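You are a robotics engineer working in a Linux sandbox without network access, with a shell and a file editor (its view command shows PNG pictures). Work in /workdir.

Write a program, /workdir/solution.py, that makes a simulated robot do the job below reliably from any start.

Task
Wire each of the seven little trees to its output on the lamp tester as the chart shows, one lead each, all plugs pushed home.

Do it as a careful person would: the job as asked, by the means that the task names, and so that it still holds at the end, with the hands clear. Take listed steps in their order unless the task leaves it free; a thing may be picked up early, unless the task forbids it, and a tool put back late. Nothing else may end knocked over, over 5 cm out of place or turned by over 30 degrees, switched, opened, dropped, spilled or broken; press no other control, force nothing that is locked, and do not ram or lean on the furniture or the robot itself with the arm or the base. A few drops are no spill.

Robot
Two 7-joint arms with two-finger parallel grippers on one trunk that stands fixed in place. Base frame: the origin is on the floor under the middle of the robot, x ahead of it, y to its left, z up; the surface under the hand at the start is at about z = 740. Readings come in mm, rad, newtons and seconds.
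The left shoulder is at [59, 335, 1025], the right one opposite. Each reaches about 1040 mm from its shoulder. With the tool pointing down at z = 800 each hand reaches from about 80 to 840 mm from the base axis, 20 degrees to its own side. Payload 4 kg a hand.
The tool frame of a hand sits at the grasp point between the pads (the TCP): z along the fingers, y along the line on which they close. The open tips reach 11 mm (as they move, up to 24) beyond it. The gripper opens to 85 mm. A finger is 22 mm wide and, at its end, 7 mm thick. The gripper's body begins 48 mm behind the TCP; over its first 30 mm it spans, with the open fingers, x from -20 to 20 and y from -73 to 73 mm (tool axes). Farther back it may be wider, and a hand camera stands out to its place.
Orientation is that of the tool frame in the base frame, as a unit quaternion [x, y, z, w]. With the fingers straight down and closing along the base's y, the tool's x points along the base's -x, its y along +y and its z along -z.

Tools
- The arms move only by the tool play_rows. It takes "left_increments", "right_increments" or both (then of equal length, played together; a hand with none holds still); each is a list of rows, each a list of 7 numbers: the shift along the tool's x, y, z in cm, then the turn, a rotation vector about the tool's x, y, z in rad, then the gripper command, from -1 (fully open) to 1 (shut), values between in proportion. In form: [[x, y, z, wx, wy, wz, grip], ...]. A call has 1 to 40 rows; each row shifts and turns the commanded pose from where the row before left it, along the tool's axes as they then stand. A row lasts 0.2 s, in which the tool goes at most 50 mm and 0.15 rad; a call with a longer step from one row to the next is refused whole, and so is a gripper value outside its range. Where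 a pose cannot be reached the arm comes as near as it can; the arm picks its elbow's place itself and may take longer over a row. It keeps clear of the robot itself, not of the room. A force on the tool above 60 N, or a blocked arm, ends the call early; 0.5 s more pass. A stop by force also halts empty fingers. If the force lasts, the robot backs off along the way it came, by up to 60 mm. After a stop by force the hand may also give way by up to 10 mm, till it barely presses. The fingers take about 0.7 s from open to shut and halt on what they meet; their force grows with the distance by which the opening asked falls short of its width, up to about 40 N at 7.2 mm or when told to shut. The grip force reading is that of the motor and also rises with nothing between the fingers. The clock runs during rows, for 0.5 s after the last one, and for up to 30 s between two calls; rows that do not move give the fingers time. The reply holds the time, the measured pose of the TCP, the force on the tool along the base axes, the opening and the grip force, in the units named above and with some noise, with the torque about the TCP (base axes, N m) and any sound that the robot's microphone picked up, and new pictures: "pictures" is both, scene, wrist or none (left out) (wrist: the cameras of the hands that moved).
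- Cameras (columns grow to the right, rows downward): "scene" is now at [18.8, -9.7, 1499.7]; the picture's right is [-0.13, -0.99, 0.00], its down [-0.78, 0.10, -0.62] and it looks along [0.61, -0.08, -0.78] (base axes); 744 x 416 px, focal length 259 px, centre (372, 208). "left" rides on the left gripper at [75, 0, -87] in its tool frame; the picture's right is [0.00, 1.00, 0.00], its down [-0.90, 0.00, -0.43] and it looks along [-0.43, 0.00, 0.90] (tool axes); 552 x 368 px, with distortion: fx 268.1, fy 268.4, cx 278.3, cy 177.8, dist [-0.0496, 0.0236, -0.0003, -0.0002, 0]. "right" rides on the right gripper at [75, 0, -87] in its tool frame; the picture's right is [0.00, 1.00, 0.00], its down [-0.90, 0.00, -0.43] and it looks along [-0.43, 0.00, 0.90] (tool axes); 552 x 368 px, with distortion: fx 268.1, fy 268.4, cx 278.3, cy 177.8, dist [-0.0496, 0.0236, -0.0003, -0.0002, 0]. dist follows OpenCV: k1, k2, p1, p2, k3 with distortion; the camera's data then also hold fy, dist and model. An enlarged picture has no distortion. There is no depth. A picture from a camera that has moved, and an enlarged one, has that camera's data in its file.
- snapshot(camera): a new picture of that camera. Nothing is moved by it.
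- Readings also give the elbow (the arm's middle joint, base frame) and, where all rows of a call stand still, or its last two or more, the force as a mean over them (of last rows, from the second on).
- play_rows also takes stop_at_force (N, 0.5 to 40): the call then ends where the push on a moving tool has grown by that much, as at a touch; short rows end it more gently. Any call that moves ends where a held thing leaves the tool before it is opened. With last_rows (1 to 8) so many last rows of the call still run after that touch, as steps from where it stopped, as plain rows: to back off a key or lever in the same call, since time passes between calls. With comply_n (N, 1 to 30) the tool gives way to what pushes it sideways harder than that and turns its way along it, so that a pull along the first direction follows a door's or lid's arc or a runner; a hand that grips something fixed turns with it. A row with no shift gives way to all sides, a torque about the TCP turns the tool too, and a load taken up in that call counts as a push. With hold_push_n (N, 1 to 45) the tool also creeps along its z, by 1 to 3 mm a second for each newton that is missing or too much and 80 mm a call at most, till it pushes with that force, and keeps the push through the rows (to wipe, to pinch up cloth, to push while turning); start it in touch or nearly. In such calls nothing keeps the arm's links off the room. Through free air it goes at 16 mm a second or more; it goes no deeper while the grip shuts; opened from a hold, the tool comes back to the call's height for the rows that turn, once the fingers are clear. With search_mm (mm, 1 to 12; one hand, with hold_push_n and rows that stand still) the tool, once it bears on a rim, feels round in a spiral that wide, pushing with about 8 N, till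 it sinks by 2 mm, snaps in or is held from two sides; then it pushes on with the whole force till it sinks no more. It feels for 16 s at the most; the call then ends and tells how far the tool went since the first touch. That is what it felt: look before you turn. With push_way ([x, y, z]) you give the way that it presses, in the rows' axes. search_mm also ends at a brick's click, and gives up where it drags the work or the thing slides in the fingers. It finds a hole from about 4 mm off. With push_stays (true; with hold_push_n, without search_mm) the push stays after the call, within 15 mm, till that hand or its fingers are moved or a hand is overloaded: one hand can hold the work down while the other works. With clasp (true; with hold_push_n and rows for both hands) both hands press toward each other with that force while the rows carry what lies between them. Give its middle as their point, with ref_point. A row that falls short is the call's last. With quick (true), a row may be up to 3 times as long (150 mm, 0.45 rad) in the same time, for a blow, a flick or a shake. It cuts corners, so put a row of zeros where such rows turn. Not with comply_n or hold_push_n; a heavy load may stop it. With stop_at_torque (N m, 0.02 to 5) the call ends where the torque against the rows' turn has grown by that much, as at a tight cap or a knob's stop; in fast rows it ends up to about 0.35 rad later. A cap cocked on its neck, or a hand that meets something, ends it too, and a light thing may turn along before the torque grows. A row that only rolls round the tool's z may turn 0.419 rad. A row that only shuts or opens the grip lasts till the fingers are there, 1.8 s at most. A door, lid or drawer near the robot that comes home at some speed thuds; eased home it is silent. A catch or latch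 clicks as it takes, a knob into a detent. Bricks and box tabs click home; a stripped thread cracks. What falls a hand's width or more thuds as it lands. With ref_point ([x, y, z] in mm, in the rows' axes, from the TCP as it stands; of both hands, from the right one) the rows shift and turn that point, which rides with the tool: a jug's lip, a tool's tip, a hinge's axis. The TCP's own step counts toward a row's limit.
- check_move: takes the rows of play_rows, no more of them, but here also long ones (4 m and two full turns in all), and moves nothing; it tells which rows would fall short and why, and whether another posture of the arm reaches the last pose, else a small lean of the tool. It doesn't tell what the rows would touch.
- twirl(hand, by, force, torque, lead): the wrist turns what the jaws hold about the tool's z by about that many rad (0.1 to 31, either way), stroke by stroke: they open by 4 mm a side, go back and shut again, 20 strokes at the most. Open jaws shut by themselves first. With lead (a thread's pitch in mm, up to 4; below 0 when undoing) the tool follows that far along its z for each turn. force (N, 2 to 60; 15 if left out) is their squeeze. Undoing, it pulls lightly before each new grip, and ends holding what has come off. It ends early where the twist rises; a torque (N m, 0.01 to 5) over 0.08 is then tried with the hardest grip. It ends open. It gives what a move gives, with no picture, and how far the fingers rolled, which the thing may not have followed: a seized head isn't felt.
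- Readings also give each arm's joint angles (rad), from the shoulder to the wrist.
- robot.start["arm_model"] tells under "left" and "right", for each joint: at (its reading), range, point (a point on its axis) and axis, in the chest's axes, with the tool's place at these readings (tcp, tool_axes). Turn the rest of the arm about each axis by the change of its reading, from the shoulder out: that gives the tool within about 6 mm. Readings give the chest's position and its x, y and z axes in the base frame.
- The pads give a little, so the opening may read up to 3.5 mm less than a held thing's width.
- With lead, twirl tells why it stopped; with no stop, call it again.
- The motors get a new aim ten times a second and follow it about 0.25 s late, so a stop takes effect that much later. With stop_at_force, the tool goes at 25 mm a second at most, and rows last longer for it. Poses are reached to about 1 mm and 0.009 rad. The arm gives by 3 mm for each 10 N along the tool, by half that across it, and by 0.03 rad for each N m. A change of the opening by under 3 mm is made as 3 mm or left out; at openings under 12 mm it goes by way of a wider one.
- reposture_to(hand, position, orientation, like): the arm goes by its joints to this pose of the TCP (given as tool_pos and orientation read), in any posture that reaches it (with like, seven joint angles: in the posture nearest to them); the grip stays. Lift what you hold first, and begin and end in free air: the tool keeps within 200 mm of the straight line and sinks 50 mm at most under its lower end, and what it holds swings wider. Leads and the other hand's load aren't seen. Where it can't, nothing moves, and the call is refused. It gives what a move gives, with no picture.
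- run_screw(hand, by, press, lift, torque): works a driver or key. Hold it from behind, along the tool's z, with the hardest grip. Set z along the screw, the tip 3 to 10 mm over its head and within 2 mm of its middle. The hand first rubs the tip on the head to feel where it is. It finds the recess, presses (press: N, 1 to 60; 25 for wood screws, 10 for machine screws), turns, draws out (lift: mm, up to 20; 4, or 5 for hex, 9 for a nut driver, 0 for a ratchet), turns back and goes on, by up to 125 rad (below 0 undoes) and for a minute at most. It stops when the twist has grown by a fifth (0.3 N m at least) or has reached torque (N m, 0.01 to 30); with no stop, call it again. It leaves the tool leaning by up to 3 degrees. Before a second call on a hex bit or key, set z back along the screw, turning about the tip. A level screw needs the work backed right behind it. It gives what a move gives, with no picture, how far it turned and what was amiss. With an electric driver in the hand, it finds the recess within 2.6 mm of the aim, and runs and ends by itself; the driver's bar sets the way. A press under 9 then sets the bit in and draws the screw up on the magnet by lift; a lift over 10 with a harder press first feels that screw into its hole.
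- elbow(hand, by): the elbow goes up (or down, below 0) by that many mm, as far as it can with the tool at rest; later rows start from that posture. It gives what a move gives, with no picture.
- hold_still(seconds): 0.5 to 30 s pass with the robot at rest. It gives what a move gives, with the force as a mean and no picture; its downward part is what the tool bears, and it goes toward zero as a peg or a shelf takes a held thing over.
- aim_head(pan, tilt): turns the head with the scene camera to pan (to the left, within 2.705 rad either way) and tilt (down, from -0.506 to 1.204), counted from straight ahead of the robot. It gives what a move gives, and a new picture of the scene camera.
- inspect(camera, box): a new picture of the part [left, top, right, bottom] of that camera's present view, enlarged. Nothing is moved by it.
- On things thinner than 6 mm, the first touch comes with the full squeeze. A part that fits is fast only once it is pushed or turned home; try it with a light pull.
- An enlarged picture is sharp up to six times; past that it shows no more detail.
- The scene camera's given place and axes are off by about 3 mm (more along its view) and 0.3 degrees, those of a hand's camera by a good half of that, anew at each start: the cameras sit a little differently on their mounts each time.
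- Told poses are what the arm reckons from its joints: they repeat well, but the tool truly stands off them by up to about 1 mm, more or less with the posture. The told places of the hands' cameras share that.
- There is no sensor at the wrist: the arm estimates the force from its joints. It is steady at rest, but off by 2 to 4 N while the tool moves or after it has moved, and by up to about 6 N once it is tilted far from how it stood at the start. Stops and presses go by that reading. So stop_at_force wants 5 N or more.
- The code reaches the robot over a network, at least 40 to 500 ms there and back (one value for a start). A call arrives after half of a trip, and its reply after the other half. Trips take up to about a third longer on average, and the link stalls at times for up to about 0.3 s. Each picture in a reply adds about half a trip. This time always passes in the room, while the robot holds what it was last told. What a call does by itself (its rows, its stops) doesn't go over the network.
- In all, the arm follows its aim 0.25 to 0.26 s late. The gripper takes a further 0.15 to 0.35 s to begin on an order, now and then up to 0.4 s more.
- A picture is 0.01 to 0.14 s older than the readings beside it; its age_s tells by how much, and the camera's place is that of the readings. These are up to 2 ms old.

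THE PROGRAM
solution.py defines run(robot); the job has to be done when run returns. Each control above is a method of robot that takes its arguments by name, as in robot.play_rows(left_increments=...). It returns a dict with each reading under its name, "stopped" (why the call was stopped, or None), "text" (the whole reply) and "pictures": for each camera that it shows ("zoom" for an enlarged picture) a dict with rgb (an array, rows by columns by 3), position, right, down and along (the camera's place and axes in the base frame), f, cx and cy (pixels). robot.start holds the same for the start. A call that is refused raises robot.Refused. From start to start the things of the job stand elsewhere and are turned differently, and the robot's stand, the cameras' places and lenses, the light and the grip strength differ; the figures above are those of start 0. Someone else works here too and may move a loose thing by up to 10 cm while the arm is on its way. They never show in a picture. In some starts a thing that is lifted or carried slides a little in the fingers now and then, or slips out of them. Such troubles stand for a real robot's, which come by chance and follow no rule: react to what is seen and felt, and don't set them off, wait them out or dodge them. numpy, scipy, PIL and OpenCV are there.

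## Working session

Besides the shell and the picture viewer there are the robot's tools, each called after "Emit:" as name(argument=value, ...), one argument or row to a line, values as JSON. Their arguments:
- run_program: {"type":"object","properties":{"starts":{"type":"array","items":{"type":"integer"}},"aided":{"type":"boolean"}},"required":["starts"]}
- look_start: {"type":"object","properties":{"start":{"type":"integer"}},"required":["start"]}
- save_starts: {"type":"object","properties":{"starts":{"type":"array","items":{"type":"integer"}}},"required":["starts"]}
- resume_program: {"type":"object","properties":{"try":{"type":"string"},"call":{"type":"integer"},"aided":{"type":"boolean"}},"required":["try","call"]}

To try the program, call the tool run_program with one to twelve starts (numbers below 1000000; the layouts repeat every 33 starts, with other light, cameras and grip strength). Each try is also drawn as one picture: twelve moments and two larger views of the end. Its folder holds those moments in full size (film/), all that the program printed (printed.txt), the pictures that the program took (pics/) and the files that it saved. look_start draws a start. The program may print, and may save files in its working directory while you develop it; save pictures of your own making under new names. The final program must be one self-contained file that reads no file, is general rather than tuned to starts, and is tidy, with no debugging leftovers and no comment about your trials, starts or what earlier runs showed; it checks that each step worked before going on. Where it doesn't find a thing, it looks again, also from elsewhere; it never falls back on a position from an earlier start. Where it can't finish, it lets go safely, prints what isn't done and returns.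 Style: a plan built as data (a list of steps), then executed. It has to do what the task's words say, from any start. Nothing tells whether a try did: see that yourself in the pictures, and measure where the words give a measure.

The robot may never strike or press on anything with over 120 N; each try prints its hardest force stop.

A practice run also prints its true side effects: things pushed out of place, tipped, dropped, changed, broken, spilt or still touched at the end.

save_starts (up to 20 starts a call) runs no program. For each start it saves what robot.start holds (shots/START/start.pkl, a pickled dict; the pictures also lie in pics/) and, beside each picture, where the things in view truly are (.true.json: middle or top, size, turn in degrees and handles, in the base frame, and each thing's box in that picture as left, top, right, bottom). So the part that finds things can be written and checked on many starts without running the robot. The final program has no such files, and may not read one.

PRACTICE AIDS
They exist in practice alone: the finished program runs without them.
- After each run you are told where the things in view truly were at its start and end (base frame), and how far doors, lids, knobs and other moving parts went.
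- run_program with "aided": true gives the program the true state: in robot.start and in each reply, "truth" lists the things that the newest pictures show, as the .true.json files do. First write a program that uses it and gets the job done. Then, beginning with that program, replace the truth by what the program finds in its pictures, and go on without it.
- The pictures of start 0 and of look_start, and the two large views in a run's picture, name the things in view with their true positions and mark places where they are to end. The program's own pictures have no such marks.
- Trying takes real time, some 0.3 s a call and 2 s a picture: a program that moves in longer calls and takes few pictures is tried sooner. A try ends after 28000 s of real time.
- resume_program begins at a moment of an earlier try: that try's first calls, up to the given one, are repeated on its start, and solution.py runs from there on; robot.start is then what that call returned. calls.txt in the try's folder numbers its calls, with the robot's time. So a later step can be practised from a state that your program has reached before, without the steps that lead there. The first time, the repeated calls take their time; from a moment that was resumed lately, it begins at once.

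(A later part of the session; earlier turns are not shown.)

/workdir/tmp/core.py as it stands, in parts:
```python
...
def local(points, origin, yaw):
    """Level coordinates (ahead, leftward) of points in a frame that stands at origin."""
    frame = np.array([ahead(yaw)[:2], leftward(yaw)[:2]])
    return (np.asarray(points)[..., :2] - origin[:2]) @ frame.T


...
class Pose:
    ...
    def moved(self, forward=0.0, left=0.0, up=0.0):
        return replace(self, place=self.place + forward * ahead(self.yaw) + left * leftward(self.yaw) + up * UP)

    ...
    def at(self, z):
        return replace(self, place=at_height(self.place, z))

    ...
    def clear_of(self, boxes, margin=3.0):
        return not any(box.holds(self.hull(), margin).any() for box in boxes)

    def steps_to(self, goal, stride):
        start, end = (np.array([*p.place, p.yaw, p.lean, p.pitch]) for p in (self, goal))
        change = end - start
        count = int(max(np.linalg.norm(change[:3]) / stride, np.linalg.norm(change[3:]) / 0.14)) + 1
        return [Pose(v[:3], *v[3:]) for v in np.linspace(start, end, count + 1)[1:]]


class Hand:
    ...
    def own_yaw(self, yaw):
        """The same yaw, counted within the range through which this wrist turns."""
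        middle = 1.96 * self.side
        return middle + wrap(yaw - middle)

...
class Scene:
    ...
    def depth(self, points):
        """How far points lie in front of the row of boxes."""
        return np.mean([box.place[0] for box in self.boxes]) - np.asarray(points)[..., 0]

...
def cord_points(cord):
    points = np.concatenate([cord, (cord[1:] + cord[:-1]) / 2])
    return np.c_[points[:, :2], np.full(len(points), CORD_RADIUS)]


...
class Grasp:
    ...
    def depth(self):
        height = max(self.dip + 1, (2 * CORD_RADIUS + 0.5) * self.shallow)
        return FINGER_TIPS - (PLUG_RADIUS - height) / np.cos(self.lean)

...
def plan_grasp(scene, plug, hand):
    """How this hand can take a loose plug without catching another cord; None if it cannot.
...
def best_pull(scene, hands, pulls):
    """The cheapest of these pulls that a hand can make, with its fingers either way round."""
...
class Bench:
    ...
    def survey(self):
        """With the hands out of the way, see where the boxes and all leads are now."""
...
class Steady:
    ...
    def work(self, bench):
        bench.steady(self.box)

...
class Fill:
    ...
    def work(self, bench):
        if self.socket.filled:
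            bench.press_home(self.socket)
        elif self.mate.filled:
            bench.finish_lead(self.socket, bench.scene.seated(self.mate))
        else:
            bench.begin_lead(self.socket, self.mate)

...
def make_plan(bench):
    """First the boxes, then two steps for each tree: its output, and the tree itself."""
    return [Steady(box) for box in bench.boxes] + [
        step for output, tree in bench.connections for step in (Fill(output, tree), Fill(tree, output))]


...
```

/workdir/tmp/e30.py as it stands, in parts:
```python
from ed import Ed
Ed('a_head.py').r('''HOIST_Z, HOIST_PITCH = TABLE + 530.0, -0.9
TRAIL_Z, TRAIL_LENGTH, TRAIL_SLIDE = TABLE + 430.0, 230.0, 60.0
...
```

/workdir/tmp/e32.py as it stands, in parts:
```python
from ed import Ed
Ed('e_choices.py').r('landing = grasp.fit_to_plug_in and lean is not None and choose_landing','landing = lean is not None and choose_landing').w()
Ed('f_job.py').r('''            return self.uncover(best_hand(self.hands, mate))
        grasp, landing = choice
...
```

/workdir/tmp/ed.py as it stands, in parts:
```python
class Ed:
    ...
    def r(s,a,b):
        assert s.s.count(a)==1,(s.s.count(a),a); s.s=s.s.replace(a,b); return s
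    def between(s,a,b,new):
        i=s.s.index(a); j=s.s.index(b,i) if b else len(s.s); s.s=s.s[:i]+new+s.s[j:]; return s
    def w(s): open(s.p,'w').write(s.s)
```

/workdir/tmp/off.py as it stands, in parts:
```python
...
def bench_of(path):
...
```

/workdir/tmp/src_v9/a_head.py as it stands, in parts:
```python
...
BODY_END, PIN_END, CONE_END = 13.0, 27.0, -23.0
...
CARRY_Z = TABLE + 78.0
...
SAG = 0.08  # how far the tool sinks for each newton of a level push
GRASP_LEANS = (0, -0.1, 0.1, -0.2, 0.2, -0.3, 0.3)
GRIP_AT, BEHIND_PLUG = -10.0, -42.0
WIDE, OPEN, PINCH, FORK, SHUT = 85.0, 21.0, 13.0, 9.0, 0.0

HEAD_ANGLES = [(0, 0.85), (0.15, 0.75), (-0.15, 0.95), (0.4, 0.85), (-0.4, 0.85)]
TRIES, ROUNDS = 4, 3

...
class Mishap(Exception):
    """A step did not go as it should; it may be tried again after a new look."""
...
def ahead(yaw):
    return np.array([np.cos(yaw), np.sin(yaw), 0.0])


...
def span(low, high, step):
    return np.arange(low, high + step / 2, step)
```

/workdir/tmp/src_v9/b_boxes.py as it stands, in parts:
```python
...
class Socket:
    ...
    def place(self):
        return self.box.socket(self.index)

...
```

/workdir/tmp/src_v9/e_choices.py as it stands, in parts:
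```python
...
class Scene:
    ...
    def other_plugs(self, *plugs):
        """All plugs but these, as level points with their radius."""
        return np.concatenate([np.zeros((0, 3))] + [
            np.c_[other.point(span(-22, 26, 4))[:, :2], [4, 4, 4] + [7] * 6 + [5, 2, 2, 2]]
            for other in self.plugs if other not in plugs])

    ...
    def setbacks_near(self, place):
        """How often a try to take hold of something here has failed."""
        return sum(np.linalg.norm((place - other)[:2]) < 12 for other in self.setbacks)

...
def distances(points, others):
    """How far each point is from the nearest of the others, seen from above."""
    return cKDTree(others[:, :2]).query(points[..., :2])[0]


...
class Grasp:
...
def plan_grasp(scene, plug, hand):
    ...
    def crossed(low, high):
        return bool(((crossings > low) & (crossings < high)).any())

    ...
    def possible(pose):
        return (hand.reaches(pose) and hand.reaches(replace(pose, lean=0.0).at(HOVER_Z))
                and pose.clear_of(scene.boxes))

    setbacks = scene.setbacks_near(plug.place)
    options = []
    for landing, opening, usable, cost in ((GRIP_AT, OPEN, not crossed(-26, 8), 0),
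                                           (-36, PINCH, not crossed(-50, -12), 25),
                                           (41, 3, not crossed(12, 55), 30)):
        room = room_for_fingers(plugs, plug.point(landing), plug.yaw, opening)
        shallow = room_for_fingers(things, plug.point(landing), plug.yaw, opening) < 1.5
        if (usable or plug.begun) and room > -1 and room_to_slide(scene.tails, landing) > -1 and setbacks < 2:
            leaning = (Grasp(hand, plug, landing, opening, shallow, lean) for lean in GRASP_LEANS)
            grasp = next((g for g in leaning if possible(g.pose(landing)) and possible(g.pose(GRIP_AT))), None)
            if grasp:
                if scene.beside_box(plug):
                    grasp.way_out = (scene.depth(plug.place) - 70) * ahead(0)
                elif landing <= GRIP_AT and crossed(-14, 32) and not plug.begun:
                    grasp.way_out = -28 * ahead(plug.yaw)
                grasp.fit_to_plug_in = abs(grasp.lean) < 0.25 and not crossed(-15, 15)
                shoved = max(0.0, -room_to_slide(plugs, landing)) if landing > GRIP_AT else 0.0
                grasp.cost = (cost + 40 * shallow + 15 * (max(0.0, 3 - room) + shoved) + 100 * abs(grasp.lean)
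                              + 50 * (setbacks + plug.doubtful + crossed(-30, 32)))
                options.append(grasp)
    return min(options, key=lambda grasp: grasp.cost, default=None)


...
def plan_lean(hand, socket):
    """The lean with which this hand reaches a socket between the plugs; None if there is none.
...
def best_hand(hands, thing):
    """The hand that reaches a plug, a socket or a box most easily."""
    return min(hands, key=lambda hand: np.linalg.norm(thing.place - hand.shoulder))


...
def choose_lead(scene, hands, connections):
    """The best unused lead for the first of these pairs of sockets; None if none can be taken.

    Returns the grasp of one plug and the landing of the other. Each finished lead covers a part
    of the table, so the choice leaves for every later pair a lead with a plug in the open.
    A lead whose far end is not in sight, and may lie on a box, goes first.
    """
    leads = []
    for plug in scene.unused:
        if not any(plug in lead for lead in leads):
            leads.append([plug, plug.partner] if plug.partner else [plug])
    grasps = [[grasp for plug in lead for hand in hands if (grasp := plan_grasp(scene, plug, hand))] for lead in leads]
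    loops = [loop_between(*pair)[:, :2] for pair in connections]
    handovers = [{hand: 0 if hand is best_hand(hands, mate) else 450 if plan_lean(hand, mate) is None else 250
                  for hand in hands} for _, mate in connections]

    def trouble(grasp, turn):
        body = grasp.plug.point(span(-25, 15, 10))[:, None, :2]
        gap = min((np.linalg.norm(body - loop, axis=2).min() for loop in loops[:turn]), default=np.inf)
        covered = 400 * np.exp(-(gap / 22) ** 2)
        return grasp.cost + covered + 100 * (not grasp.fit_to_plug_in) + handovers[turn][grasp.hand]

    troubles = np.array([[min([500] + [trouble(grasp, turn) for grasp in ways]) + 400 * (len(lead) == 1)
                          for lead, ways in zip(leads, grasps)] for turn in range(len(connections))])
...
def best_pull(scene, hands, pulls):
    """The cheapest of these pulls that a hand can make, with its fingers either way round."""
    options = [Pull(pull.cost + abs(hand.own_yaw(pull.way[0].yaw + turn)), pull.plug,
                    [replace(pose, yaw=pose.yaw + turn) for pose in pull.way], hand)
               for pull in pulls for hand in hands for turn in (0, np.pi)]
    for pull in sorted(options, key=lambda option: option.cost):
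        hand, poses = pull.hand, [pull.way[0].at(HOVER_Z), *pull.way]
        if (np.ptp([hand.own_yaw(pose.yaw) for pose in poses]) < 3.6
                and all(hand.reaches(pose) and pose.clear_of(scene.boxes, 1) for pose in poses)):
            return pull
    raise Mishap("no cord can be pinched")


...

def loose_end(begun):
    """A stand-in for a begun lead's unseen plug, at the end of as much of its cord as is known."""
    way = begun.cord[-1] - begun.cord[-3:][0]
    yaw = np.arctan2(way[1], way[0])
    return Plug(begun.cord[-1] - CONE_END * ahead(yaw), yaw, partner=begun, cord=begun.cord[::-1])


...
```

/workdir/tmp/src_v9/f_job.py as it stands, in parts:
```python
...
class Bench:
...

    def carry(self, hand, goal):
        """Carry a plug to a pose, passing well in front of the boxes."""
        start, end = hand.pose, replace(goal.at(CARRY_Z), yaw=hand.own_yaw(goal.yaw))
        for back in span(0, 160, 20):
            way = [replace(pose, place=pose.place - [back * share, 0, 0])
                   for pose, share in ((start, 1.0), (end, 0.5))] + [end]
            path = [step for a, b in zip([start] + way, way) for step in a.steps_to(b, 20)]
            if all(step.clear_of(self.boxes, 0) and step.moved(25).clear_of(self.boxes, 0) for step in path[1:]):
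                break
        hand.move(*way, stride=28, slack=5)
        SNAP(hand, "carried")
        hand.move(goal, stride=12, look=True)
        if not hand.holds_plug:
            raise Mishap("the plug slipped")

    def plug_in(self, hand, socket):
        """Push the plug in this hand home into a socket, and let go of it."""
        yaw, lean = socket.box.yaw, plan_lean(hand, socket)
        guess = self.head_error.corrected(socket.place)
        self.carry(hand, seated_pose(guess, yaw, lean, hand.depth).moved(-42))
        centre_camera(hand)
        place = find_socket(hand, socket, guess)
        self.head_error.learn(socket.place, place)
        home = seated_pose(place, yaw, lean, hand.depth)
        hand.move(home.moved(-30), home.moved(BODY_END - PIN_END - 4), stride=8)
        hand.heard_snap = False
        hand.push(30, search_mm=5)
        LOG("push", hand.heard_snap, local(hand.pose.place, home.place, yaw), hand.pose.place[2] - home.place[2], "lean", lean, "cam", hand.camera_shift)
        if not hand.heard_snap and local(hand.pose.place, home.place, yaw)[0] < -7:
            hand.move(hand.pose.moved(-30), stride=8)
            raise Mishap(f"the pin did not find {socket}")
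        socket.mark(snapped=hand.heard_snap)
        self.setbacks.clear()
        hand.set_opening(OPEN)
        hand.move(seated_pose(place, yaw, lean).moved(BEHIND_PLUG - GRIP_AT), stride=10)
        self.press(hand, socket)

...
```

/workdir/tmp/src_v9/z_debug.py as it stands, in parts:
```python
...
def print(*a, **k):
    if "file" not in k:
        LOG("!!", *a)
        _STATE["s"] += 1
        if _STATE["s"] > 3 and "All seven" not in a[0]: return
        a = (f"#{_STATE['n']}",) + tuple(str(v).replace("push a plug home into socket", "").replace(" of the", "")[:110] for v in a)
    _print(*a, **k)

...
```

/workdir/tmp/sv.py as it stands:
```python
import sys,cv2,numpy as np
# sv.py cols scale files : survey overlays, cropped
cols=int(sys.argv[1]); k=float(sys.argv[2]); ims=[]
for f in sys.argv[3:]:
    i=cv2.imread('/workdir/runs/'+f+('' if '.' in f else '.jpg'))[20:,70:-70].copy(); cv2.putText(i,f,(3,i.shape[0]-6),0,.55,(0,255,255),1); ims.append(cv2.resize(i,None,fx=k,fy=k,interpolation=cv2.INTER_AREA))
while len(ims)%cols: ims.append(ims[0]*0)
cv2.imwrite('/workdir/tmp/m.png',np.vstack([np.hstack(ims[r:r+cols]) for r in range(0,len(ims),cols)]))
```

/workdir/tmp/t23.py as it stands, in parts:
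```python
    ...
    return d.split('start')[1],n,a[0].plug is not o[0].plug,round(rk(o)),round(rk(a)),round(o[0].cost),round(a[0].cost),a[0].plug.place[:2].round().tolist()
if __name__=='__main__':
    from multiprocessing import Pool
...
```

View /workdir/tmp/m.png

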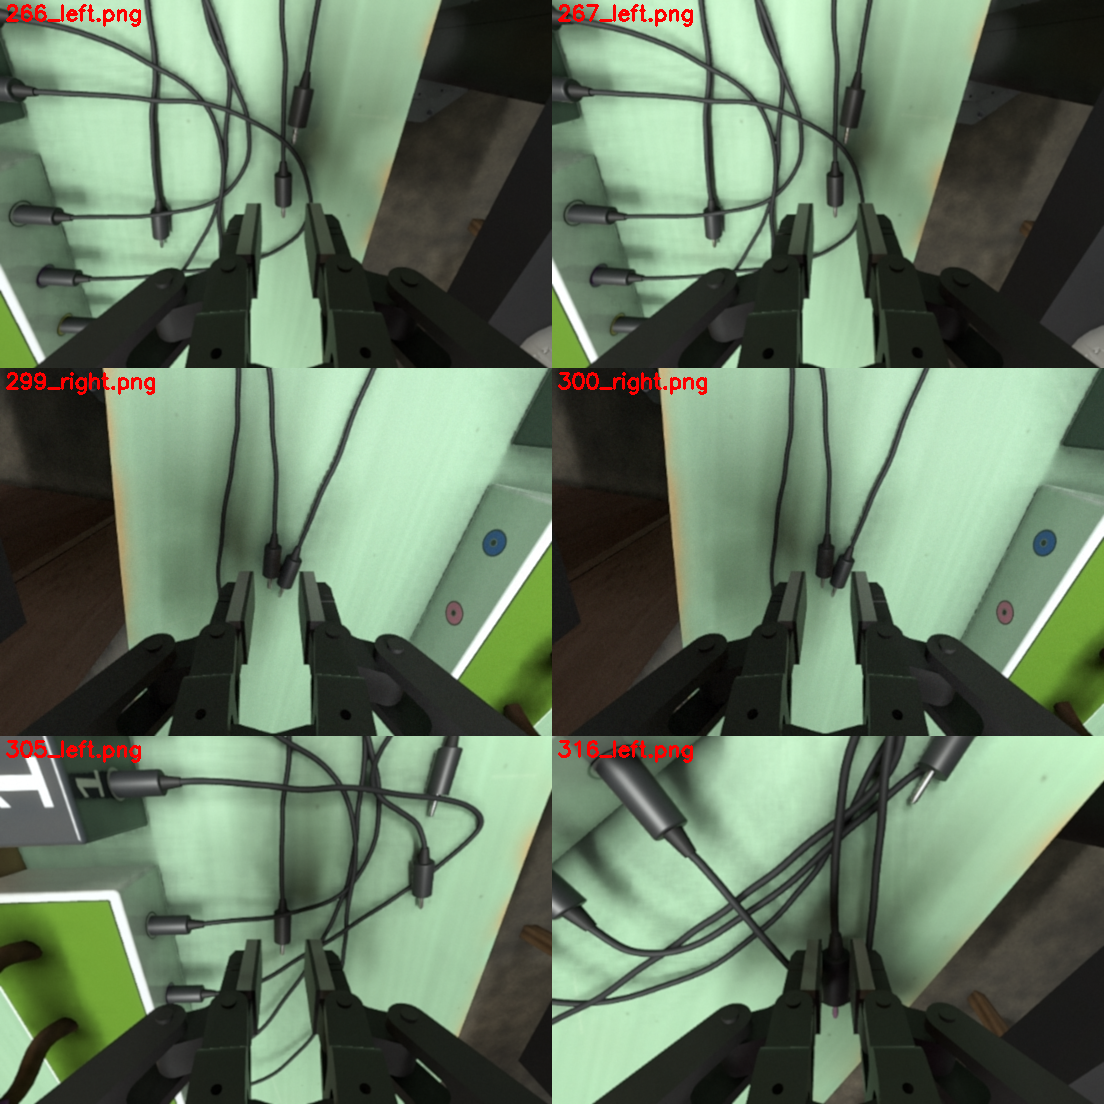

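```bash
cd /workdir/tmp; cat /tmp/rp44.txt | cut -c1-700; python sv.py 2 0.62 $(ls ../runs/044_start44/*.jpg | sed -n '5,22p' | sed -n '1,6p;11,18p' | sed 's#../runs/##; s#.jpg##')
```

```text
8 0 14 | 18 0 14 | 28 0 14 | 38 0 14 | 48 0 14 | 83 1 14 | 91 1 14 | 99 1 14 | 112 1 14 | 128 1 14 | 156 2 14 | 188 3 14 | 217 4 14 | 239 5 14 | 266 6 14 | 288 7 14 | 314 8 14 | 336 9 14 | 362 10 14 | 384 11 14 | 386 11 14 | 388 11 14 | 390 11 14 | 392 11 14 | 394 11 14 | 396 11 14 | 398 11 14 | 401 11 14 | 415 11 14 | 437 12 14 | 439 12 14 | 441 12 14 | 443 12 14 | 445 12 14 | 447 12 14 | 449 12 14 | 451 12 14 | 453 12 14 | 455 12 14 | 457 12 14 | 459 12 14 | 461 12 14 | 463 12 14 | 465 12 14 | 467 12 14 | 469 12 14 | 
```

View /workdir/tmp/m.png

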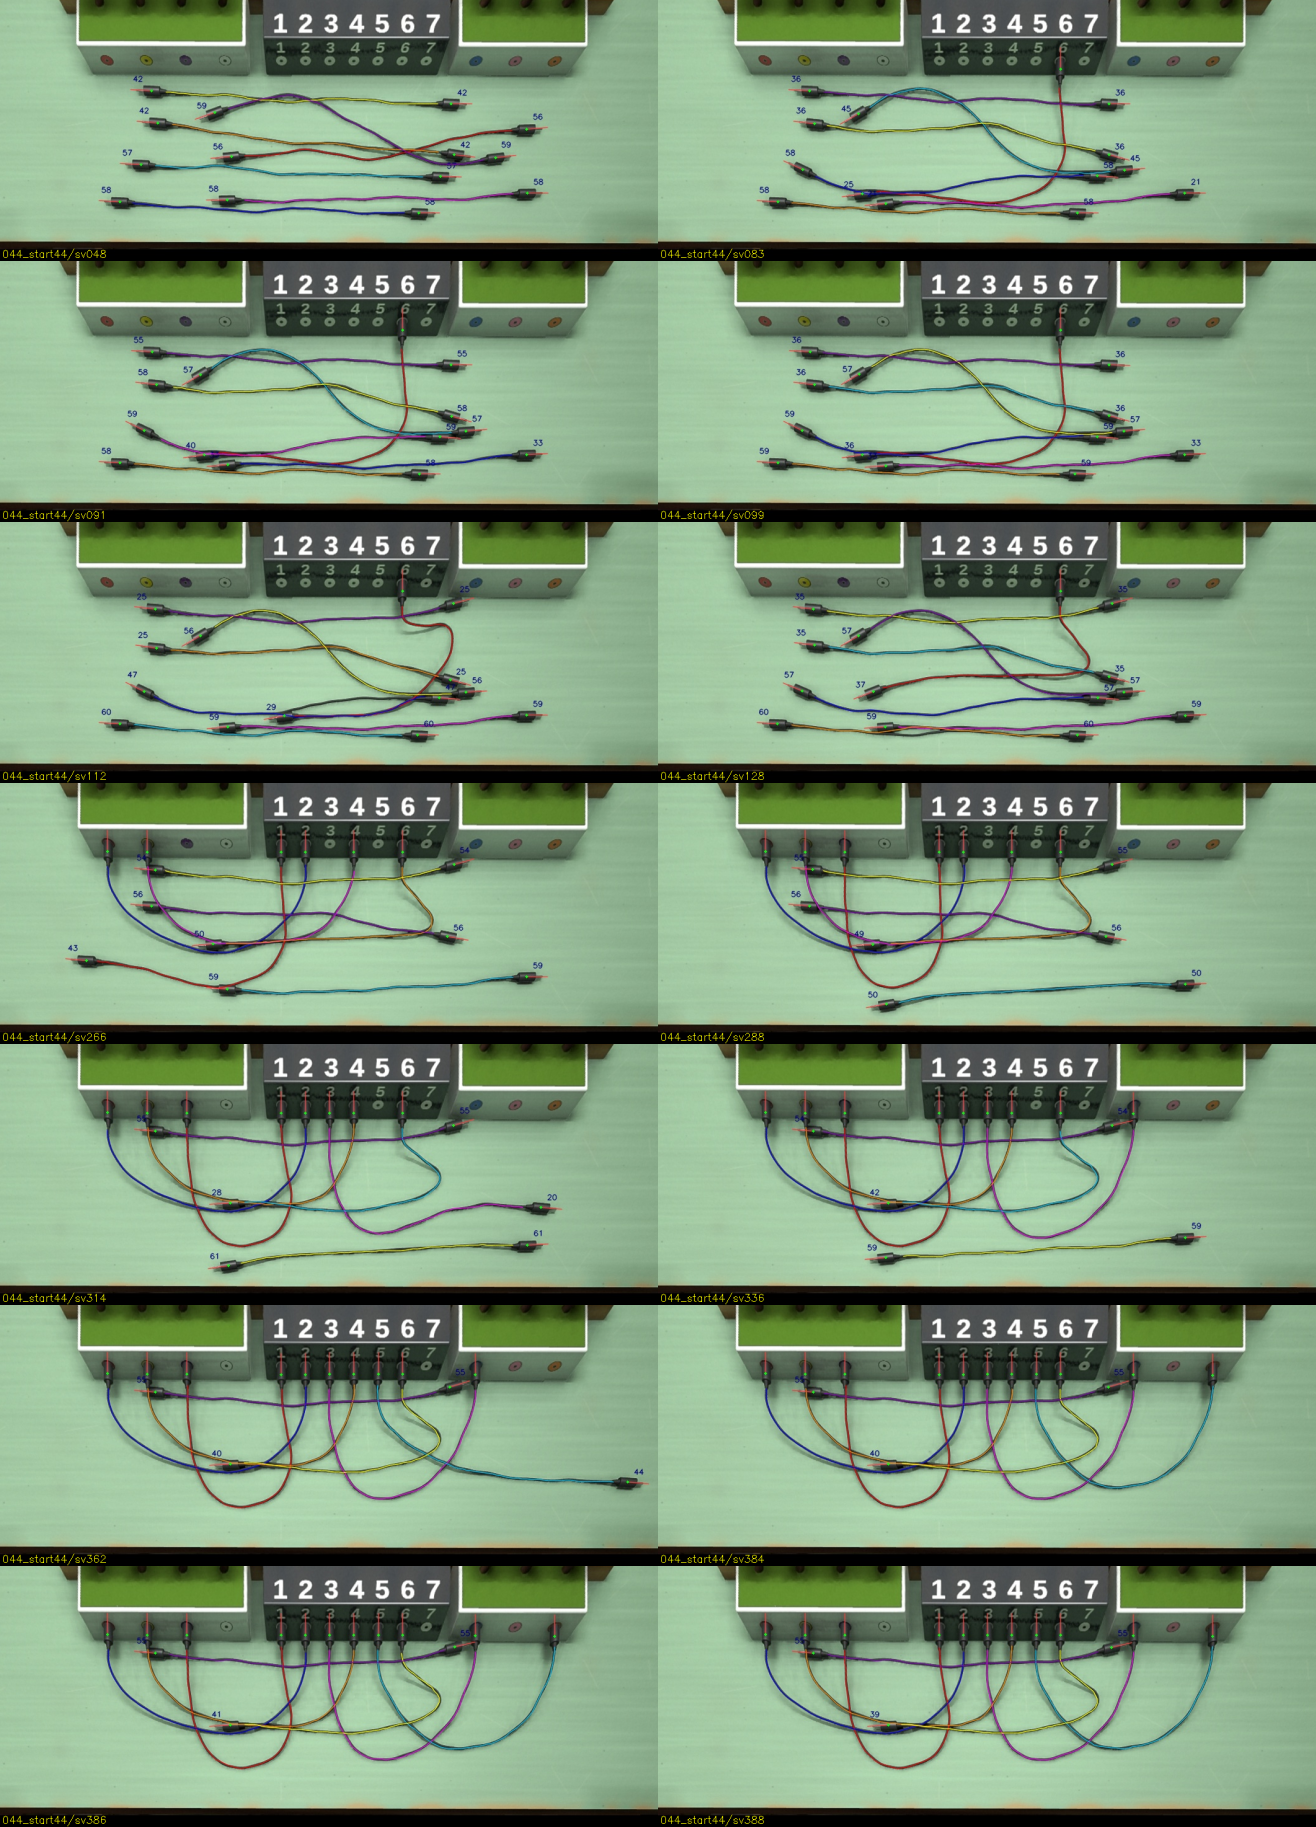

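```bash
cd /workdir/tmp; cat > t33.py <<'X'
from off import *
core.LOG=lambda *a:None
for f in sys.argv[1:]:
    b=bench_of(f+'.pkl'); s=b.survey(); print(f)
    for p in sorted(s.plugs,key=lambda p:-p.place[1]):
        if p.socket: continue
        gs=[(h.name[0],g.landing,g.lean,round(g.cost),g.fit_to_plug_in) for h in b.hands if (g:=plan_grasp(s,p,h))]
        print('  ',p.place[:2].round(),'depth %.0f'%s.depth(p.place),'yaw %.2f'%p.yaw,'->',p.partner and p.partner.place[:2].round(),gs)
X
python t33.py 044_start44/sv128 044_start44/sv156 044_start44/sv384 044_start46/sv264 | cut -c1-170; sed -n 1,60p ../src/b_boxes.py | grep -nE "class Box|def |Box\(" ; grep -n -A8 "def new_boxes" ../src/b_boxes.py; grep -n -A10 "def holds" ../src/b_boxes.py
```

```text
044_start44/sv128
   [425. 293.] depth 208 yaw 1.50 -> [ 407. -190.] [('l', -10.0, 0, 0, True)]
   [478. 254.] depth 155 yaw 1.16 -> [ 467. -223.] [('l', -10.0, 0, 0, True)]
   [610. 235.] depth 23 yaw 1.46 -> [ 619. -246.] [('l', -10.0, -0.3, 30, False)]
   [552. 234.] depth 81 yaw 1.44 -> [ 501. -241.] [('l', -10.0, 0, 0, True)]
   [567. 163.] depth 66 yaw 2.09 -> [ 476. -265.] [('l', -10.0, 0, 50, True), ('r', -10.0, 0, 50, True)]
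   [477. 139.] depth 156 yaw 1.94 -> [ 620. -158.] [('l', -10.0, 0, 0, True)]
   [420. 120.] depth 213 yaw 1.62 -> [ 438. -364.] []
   [ 407. -190.] depth 226 yaw -1.57 -> [425. 293.] [('r', 41, 0, 30, True)]
   [ 467. -223.] depth 166 yaw -1.66 -> [478. 254.] [('r', -10.0, 0, 40, True)]
   [ 501. -241.] depth 132 yaw -1.83 -> [552. 234.] [('r', -10.0, 0, 0, True)]
   [ 619. -246.] depth 13 yaw -1.31 -> [610. 235.] []
   [ 476. -265.] depth 157 yaw -1.50 -> [567. 163.] [('r', 41, 0, 124, True)]
   [ 438. -364.] depth 195 yaw -1.52 -> [420. 120.] [('r', -10.0, 0, 0, True)]
044_start44/sv156
   [425. 293.] depth 208 yaw 1.52 -> [ 407. -190.] [('l', -10.0, 0, 0, True)]
   [611. 236.] depth 22 yaw 1.48 -> [ 619. -246.] []
   [552. 234.] depth 81 yaw 1.46 -> [ 501. -242.] [('l', -10.0, 0, 0, True)]
   [464. 216.] depth 168 yaw 1.50 -> [620. -82.] [('l', -10.0, 0, 0, True)]
   [565. 165.] depth 68 yaw 2.09 -> [ 474. -266.] [('l', -10.0, 0, 50, True), ('r', -10.0, 0, 50, True)]
   [476. 137.] depth 157 yaw 1.96 -> [ 620. -158.] [('l', -10.0, 0, 0, True)]
   [420. 119.] depth 213 yaw 1.62 -> [ 438. -364.] []
   [ 407. -190.] depth 226 yaw -1.57 -> [425. 293.] [('r', 41, 0, 30, True)]
   [ 501. -242.] depth 132 yaw -1.83 -> [552. 234.] [('r', -10.0, 0, 0, True)]
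   [ 619. -246.] depth 14 yaw -1.31 -> [611. 236.] []
   [ 474. -266.] depth 159 yaw -1.48 -> [565. 165.] [('r', -36, 0, 25, True)]
   [ 438. -364.] depth 194 yaw -1.52 -> [420. 119.] [('r', -10.0, 0, 0, True)]
044_start44/sv384
   [610. 236.] depth 22 yaw 1.48 -> [ 618. -240.] []
   [494. 115.] depth 139 yaw 1.62 -> [ 620. -158.] [('l', -10.0, 0, 90, False)]
   [ 618. -240.] depth 15 yaw -1.27 -> [610. 236.] []
044_start46/sv264
   [507. 191.] depth 89 yaw 1.54 -> [ 463. -292.] []
   [407. 149.] depth 189 yaw 1.66 -> [ 449. -335.] [('l', -10.0, 0, 40, True)]
   [403.  85.] depth 193 yaw 1.48 -> [ 410. -401.] [('l', -10.0, 0, 140, True)]
   [ 463. -292.] depth 133 yaw -1.68 -> [507. 191.] [('r', -10.0, 0, 40, True)]
   [ 449. -335.] depth 147 yaw -1.57 -> [407. 149.] [('r', 41, 0, 126, True)]
   [ 410. -401.] depth 186 yaw -1.57 -> [403.  85.] [('r', -10.0, 0, 0, True)]
4:class Box:
20:    def offsets(self):
23:    def socket(self, index):
26:    def corners(self):
31:    def holds(self, points, margin):
45:    def place(self):
49:    def filled(self):
53:    def snapped(self):
56:    def mark(self, snapped):
68:def new_boxes():
69-    return [Box("tester", 7, 38.0, 276.0, TABLE + 70, False),
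70-            Box("long trough", 4, 62.0, 258.0, TROUGH_TOP, True),
71-            Box("short trough", 3, 62.0, 196.0, TROUGH_TOP, True)]
72-
73-
74-def ring_map(view):
75-    """How much each point of an upright view looks like the middle of a socket's ring."""
76-    step = view.step
31:    def holds(self, points, margin):
32-        """Which points lie in the box or among its trees, or within margin of them."""
33-        inward, across = np.moveaxis(local(points, self.place, self.yaw), -1, 0)
34-        top = np.where(self.has_trees & (inward > 35 - margin), TREE_TOP, self.top)
35-        return ((inward > -margin) & (inward < self.depth + margin)
36-                & (abs(across) < self.width / 2 + margin) & (points[..., 2] < top + margin))
37-
38-
39-@dataclass(frozen=True)
40-class Socket:
41-    box: Box
```

```bash
cd /workdir/tmp; nproc; cat > t34.py <<'X'
# planned first-end actions at all surveys where no lead is half done; caches scenes
from off import *
from multiprocessing import Pool
core.LOG=lambda *a:None
def one(f):
    try:
        c=f[:-4]+'.scene'
        b=bench_of(f)
        if not all(x.steady for x in b.boxes) or sum(len(x.filled) for x in b.boxes)%2 or sum(len(x.filled) for x in b.boxes)==14: return
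        s=b.survey(); out=[]
        def near(p):
            fixed=np.concatenate([np.zeros((0,3))]+[cord_points(o.cord) for o in s.plugs if o.socket])
            if not len(fixed): return None
            a,x=local(fixed,p.place,p.yaw).T; a=a[(abs(x)<6)&(a>-120)&(a<60)]
            return sorted({int(v/10)*10 for v in a}) or None
        b.take=lambda g:out.append(f'take {g.hand.name[0]} {g.plug.place[:2].round()} L{g.landing} c{g.cost:.0f} X{near(g.plug)}')
        b.draw_out=lambda h,l:None
        b.plug_in=lambda h,so:out.append(f'o{so.index+1}')
        b.shift=lambda g,t:out.append(f'shift {g.hand.name[0]} {g.plug.place[:2].round()} L{g.landing} c{g.cost:.0f} X{near(g.plug)}')
        def pull(ps): p=best_pull(s,b.hands,ps); out.append(f'pull {p.hand.name[0]} {p.way[0].place[:2].round()} {p.way[-1].place[:2].round()}')
        b.pull=pull; b.rake=lambda *a:out.append('rake')
        st=next(st for st in make_plan(b) if not st.done)
        try: st.work(b)
        except Mishap as m: out.append('!! '+str(m))
        return f.split('runs/')[1][:-4]+' '+' '.join(out)
    except Exception as e: return f+' EXC '+repr(e)[:100]
if __name__=='__main__':
    F=[f for r in sys.argv[2:] for f in sorted(glob.glob(f'/workdir/runs/{r}*/sv*.pkl'))]
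    with Pool(int(os.environ.get('N',4))) as p: R=[r for r in p.map(one,F,4) if r]
    open(sys.argv[1],'w').write('\n'.join(R)+'\n'); print(len(R))
X
OMP_NUM_THREADS=1 OPENBLAS_NUM_THREADS=1 N=$(nproc) timeout 570 python t34.py d_v9.txt 042 043 044_start46; grep -vE "take .*XNone" d_v9.txt | cut -c1-130
```

```text
2
234
042_start53/sv151 take l [671. 248.] L-10.0 c50 X[-80, 30, 40] o2
042_start53/sv341 take r [ 658. -383.] L-10.0 c0 X[-40] o7
042_start54/sv090 take l [564. 272.] L-10.0 c20 X[-80] o4
042_start54/sv180 take l [528. 229.] L-10.0 c0 X[-60, -50] o1
042_start54/sv271 take r [ 554. -339.] L-10.0 c10 X[-100] o5
042_start55/sv128 take l [570. 394.] L-10.0 c0 X[-90] o2
042_start55/sv265 take r [ 581. -347.] L-10.0 c0 X[-100] o5
042_start56/sv143 take l [617. 272.] L-10.0 c0 X[-110, -100] o2
042_start56/sv278 take r [ 618. -435.] L-10.0 c0 X[-90] o5
042_start57/sv075 take l [652. 236.] L-10.0 c10 X[-100] o4
042_start57/sv122 take l [607. 295.] L-10.0 c0 X[-70, -60] o2
042_start57/sv167 take l [610. 177.] L-10.0 c0 X[-50, 40, 50] o1
042_start57/sv212 shift r [ 557. -387.] L41 c80 XNone
042_start57/sv275 shift r [ 673. -353.] L-10.0 c30 X[-60]
042_start57/sv289 take r [ 611. -387.] L-10.0 c0 X[-100] o5
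042_start57/sv334 take r [ 594. -500.] L-10.0 c0 X[-110] o7
042_start59/sv030 shift r [ 552. -441.] L-10.0 c10 XNone
042_start59/sv150 take l [522. 384.] L-10.0 c20 X[-70] o2
042_start59/sv198 take l [489. 255.] L-10.0 c0 X[-70, 40] o1
042_start59/sv290 take r [ 446. -153.] L-10.0 c0 X[-60, 50] o5
042_start60/sv147 take l [560. 305.] L-10.0 c20 X[-70, -60] o2
042_start60/sv192 take l [531. 283.] L41 c80 X[-30, -20, -10] o1
042_start60/sv284 shift r [ 414. -209.] L41 c80 XNone
042_start61/sv122 take l [497. 368.] L-10.0 c0 X[-60] o2
042_start62/sv136 take l [562. 157.] L41 c30 X[-50] o2
042_start62/sv318 take r [ 539. -190.] L-10.0 c0 X[-50, -40, -30] o7
042_start63/sv127 take l [579. 339.] L-10.0 c0 X[-40] o2
042_start64/sv317 take r [ 548. -482.] L-10.0 c0 X[-80, -70] o7
043_start32/sv237 take l [513. 311.] L-10.0 c0 X[-100, -90] o1
043_start32/sv338 take r [ 648. -207.] L-10.0 c10 X[-40] o5
043_start33/sv157 take l [639. 316.] L-10.0 c0 X[-70] o2
043_start33/sv208 take l [626.  76.] L-10.0 c0 X[-70, -60, 40] o1
043_start33/sv306 take r [ 592. -351.] L-10.0 c0 X[-80] o5
043_start34/sv152 take l [598. 393.] L-10.0 c0 X[-90, -80] o2
043_start34/sv300 take r [ 554. -325.] L-10.0 c0 X[-100] o5
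043_start35/sv214 take l [531. 175.] L-10.0 c0 X[-70, -60] o1
043_start35/sv313 take r [ 464. -338.] L-10.0 c0 X[-90, -80] o5
043_start37/sv008 shift r [ 658. -442.] L-10.0 c10 XNone
043_start37/sv027 shift r [ 659. -442.] L-10.0 c10 XNone
043_start37/sv036 shift r [ 660. -371.] L-36 c145 XNone
043_start37/sv203 take l [483. 376.] L-10.0 c0 X[-70, -60] o2
043_start37/sv349 take r [ 444. -303.] L-10.0 c0 X[-70] o5
043_start38/sv306 shift r [591. -90.] L-36 c75 X[-90, -80, 0, 10]
043_start38/sv372 take r [ 579. -181.] L-10.0 c0 X[-100, -90, -60, -50, 40] o7
043_start39/sv189 take l [531. 383.] L-10.0 c0 X[-80, -70] o2
043_start40/sv174 take l [507. 266.] L41 c80 X[-90, -80, -70] o2
043_start40/sv323 take r [ 453. -306.] L-10.0 c50 X[-80, -70] o5
043_start41/sv008 shift r [ 730. -461.] L-10.0 c10 XNone
043_start41/sv019 shift r [ 729. -458.] L-10.0 c0 XNone
043_start41/sv028 shift r [ 729. -458.] L-10.0 c0 XNone
043_start41/sv037 shift r [ 729. -458.] L-10.0 c0 XNone
043_start41/sv046 shift r [ 731. -461.] L-10.0 c0 XNone
043_start41/sv168 take l [658. 364.] L-10.0 c10 X[-60] o2
043_start41/sv316 take r [ 602. -124.] L-10.0 c0 X[-110, -100, -30] o5
043_start42/sv105 shift l [634. 363.] L-10.0 c30 XNone
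043_start42/sv182 take l [557. 331.] L-10.0 c0 X[-110, -100] o2
043_start43/sv180 take l [596. 371.] L-10.0 c0 X[-110] o2
043_start43/sv354 take r [ 617. -329.] L-10.0 c0 X[-110] o5
043_start43/sv401 shift r [ 569. -289.] L-36 c75 X[-80, 10]
043_start43/sv419 take r [ 496. -354.] L-10.0 c0 X[-100, -90] o7
044_start46/sv113 take l [466. 260.] L-10.0 c0 X[-110] o4
044_start46/sv214 take l [474. 438.] L-10.0 c0 X[-100, -90] o1
044_start46/sv264 take l [407. 149.] L-10.0 c40 X[-40, -30, 50] o3
044_start46/sv303 shift l [507. 190.] L-36 c75 X[-90, -10, 20]
```

```bash
cd /workdir/tmp; python - <<'X'
from ed import Ed
Ed('a_head.py').r("TRIES, ROUNDS = 4, 3","TRIES, ROUNDS = 8, 2").r(
"WIDE, OPEN, PINCH, FORK, SHUT = 85.0, 21.0, 13.0, 9.0, 0.0","WIDE, OPEN, PINCH, FORK, SLIM, SHUT = 85.0, 21.0, 13.0, 9.0, 3.0, 0.0").r(
"GRASP_LEANS =","RAKE_PITCH, RAKE_ROOM, RAKE_LENGTH = -0.4, 27.0, 55.0\nGRASP_LEANS =").w()
e=Ed('e_choices.py')
e.r("(41, 3, not crossed(12, 55), 30)","(41, SLIM, not crossed(12, 55), 30)")
e.r("""                    grasp.way_out = -28 * ahead(plug.yaw)
""","""                    grasp.way_out = (crossings[crossings > -14].min() - PIN_END - 22) * ahead(plug.yaw)
""")
e.r("""    A lead whose far end is not in sight, and may lie on a box, goes first.
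    \"\"\"""","""    A lead whose far end is not in sight, and may lie on a box, goes first. The hand that is not
    on the tree's side comes in only if the other can do nothing.
    \"\"\"""")
e.r("""    handovers = [{hand: 0 if hand is best_hand(hands, mate) else 450 if plan_lean(hand, mate) is None else 250
                  for hand in hands} for _, mate in connections]
""","""    finishers = [best_hand(hands, mate) for _, mate in connections]
""")
e.r("""        return grasp.cost + covered + 100 * (not grasp.fit_to_plug_in) + handovers[turn][grasp.hand]
""","""        return grasp.cost + covered + 100 * (not grasp.fit_to_plug_in) + 5000 * (grasp.hand is not finishers[turn])
""")
e.r("""+ 50 * (setbacks + plug.doubtful + crossed(-30, 32)))""","""+ 50 * (setbacks + plug.doubtful + crossed(-30, 32)))""")
e.r('''    """The cheapest of these pulls that a hand can make, with its fingers either way round."""''',
    '''    """The cheapest of these pulls that a hand can make, with its fingers either way round; None if there is none."""''')
e.r('''    raise Mishap("no cord can be pinched")
''','''    return None
''')
e.r('''def loose_end(begun):''','''def stranded(scene, hands, plug):
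    """Whether both plugs of this lead lie too close to the boxes to be taken, where later plugs would shut it in."""
    return plug.partner and scene.setbacks_near(plug.place) < 2 and all(
        scene.depth(end.place) < 45 and not plan_grasp(scene, end, best_hand(hands, end))
        for end in (plug, plug.partner))


def choose_rake(scene, plugs):
    """Where along the boxes the fingertips best come down behind one of these plugs' cords: a point on the faces."""
    options = []
    for plug in plugs:
        in_the_way = np.r_[scene.other_plugs(), scene.tails]
        for k, point in enumerate(plug.cord[4:-4]):
            depth = scene.depth(point)
            way = point + np.outer(depth - span(10, RAKE_ROOM + RAKE_LENGTH, 6), ahead(0))
            room = distances(way, in_the_way).min()
            if RAKE_ROOM < depth < RAKE_LENGTH and room > 22:
                cost = k + 3 * max(0.0, 35 - depth) + 2 * max(0.0, 35 - room) + 20 * scene.setbacks_near(way[0])
                options.append((cost, point + depth * ahead(0)))
    if not options:
        raise Mishap("no cord can be pinched or raked")
    return min(options, key=lambda option: option[0])[1]


def loose_end(begun):''')
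e.w()
f=Ed('f_job.py')
f.between('''    def carry(self, hand, goal):''','''    def plug_in(self''','''    def way_to(self, hand, goal):
        """The poses by which a plug is carried to above a goal, passing well in front of the boxes."""
        start, end = hand.pose, replace(goal.at(CARRY_Z), yaw=hand.own_yaw(goal.yaw))
        for back in span(0, 160, 20):
            way = [replace(pose, place=pose.place - [back * share, 0, 0])
                   for pose, share in ((start, 1.0), (end, 0.5))] + [end]
            path = [step for a, b in zip([start] + way, way) for step in a.steps_to(b, 20)]
            if all(step.clear_of(self.boxes, 0) and step.moved(25).clear_of(self.boxes, 0) for step in path[1:]):
                break
        return way

''')
f.w()
X
grep -n -B2 -A8 "def plug_in" ../src/f_job.py; cat ed.py
```

```text
160-        return way
161-
162:    def plug_in(self, hand, socket):
163-        """Push the plug in this hand home into a socket, and let go of it."""
164-        yaw, lean = socket.box.yaw, plan_lean(hand, socket)
165-        guess = self.head_error.corrected(socket.place)
166-        self.carry(hand, seated_pose(guess, yaw, lean, hand.depth).moved(-42))
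167-        centre_camera(hand)
168-        place = find_socket(hand, socket, guess)
169-        self.head_error.learn(socket.place, place)
170-        home = seated_pose(place, yaw, lean, hand.depth)
class Ed:
    def __init__(s,name): s.p='/workdir/src/'+name; s.s=open(s.p).read()
    def r(s,a,b):
        assert s.s.count(a)==1,(s.s.count(a),a); s.s=s.s.replace(a,b); return s
    def between(s,a,b,new):
        i=s.s.index(a); j=s.s.index(b,i) if b else len(s.s); s.s=s.s[:i]+new+s.s[j:]; return s
    def w(s): open(s.p,'w').write(s.s)
```

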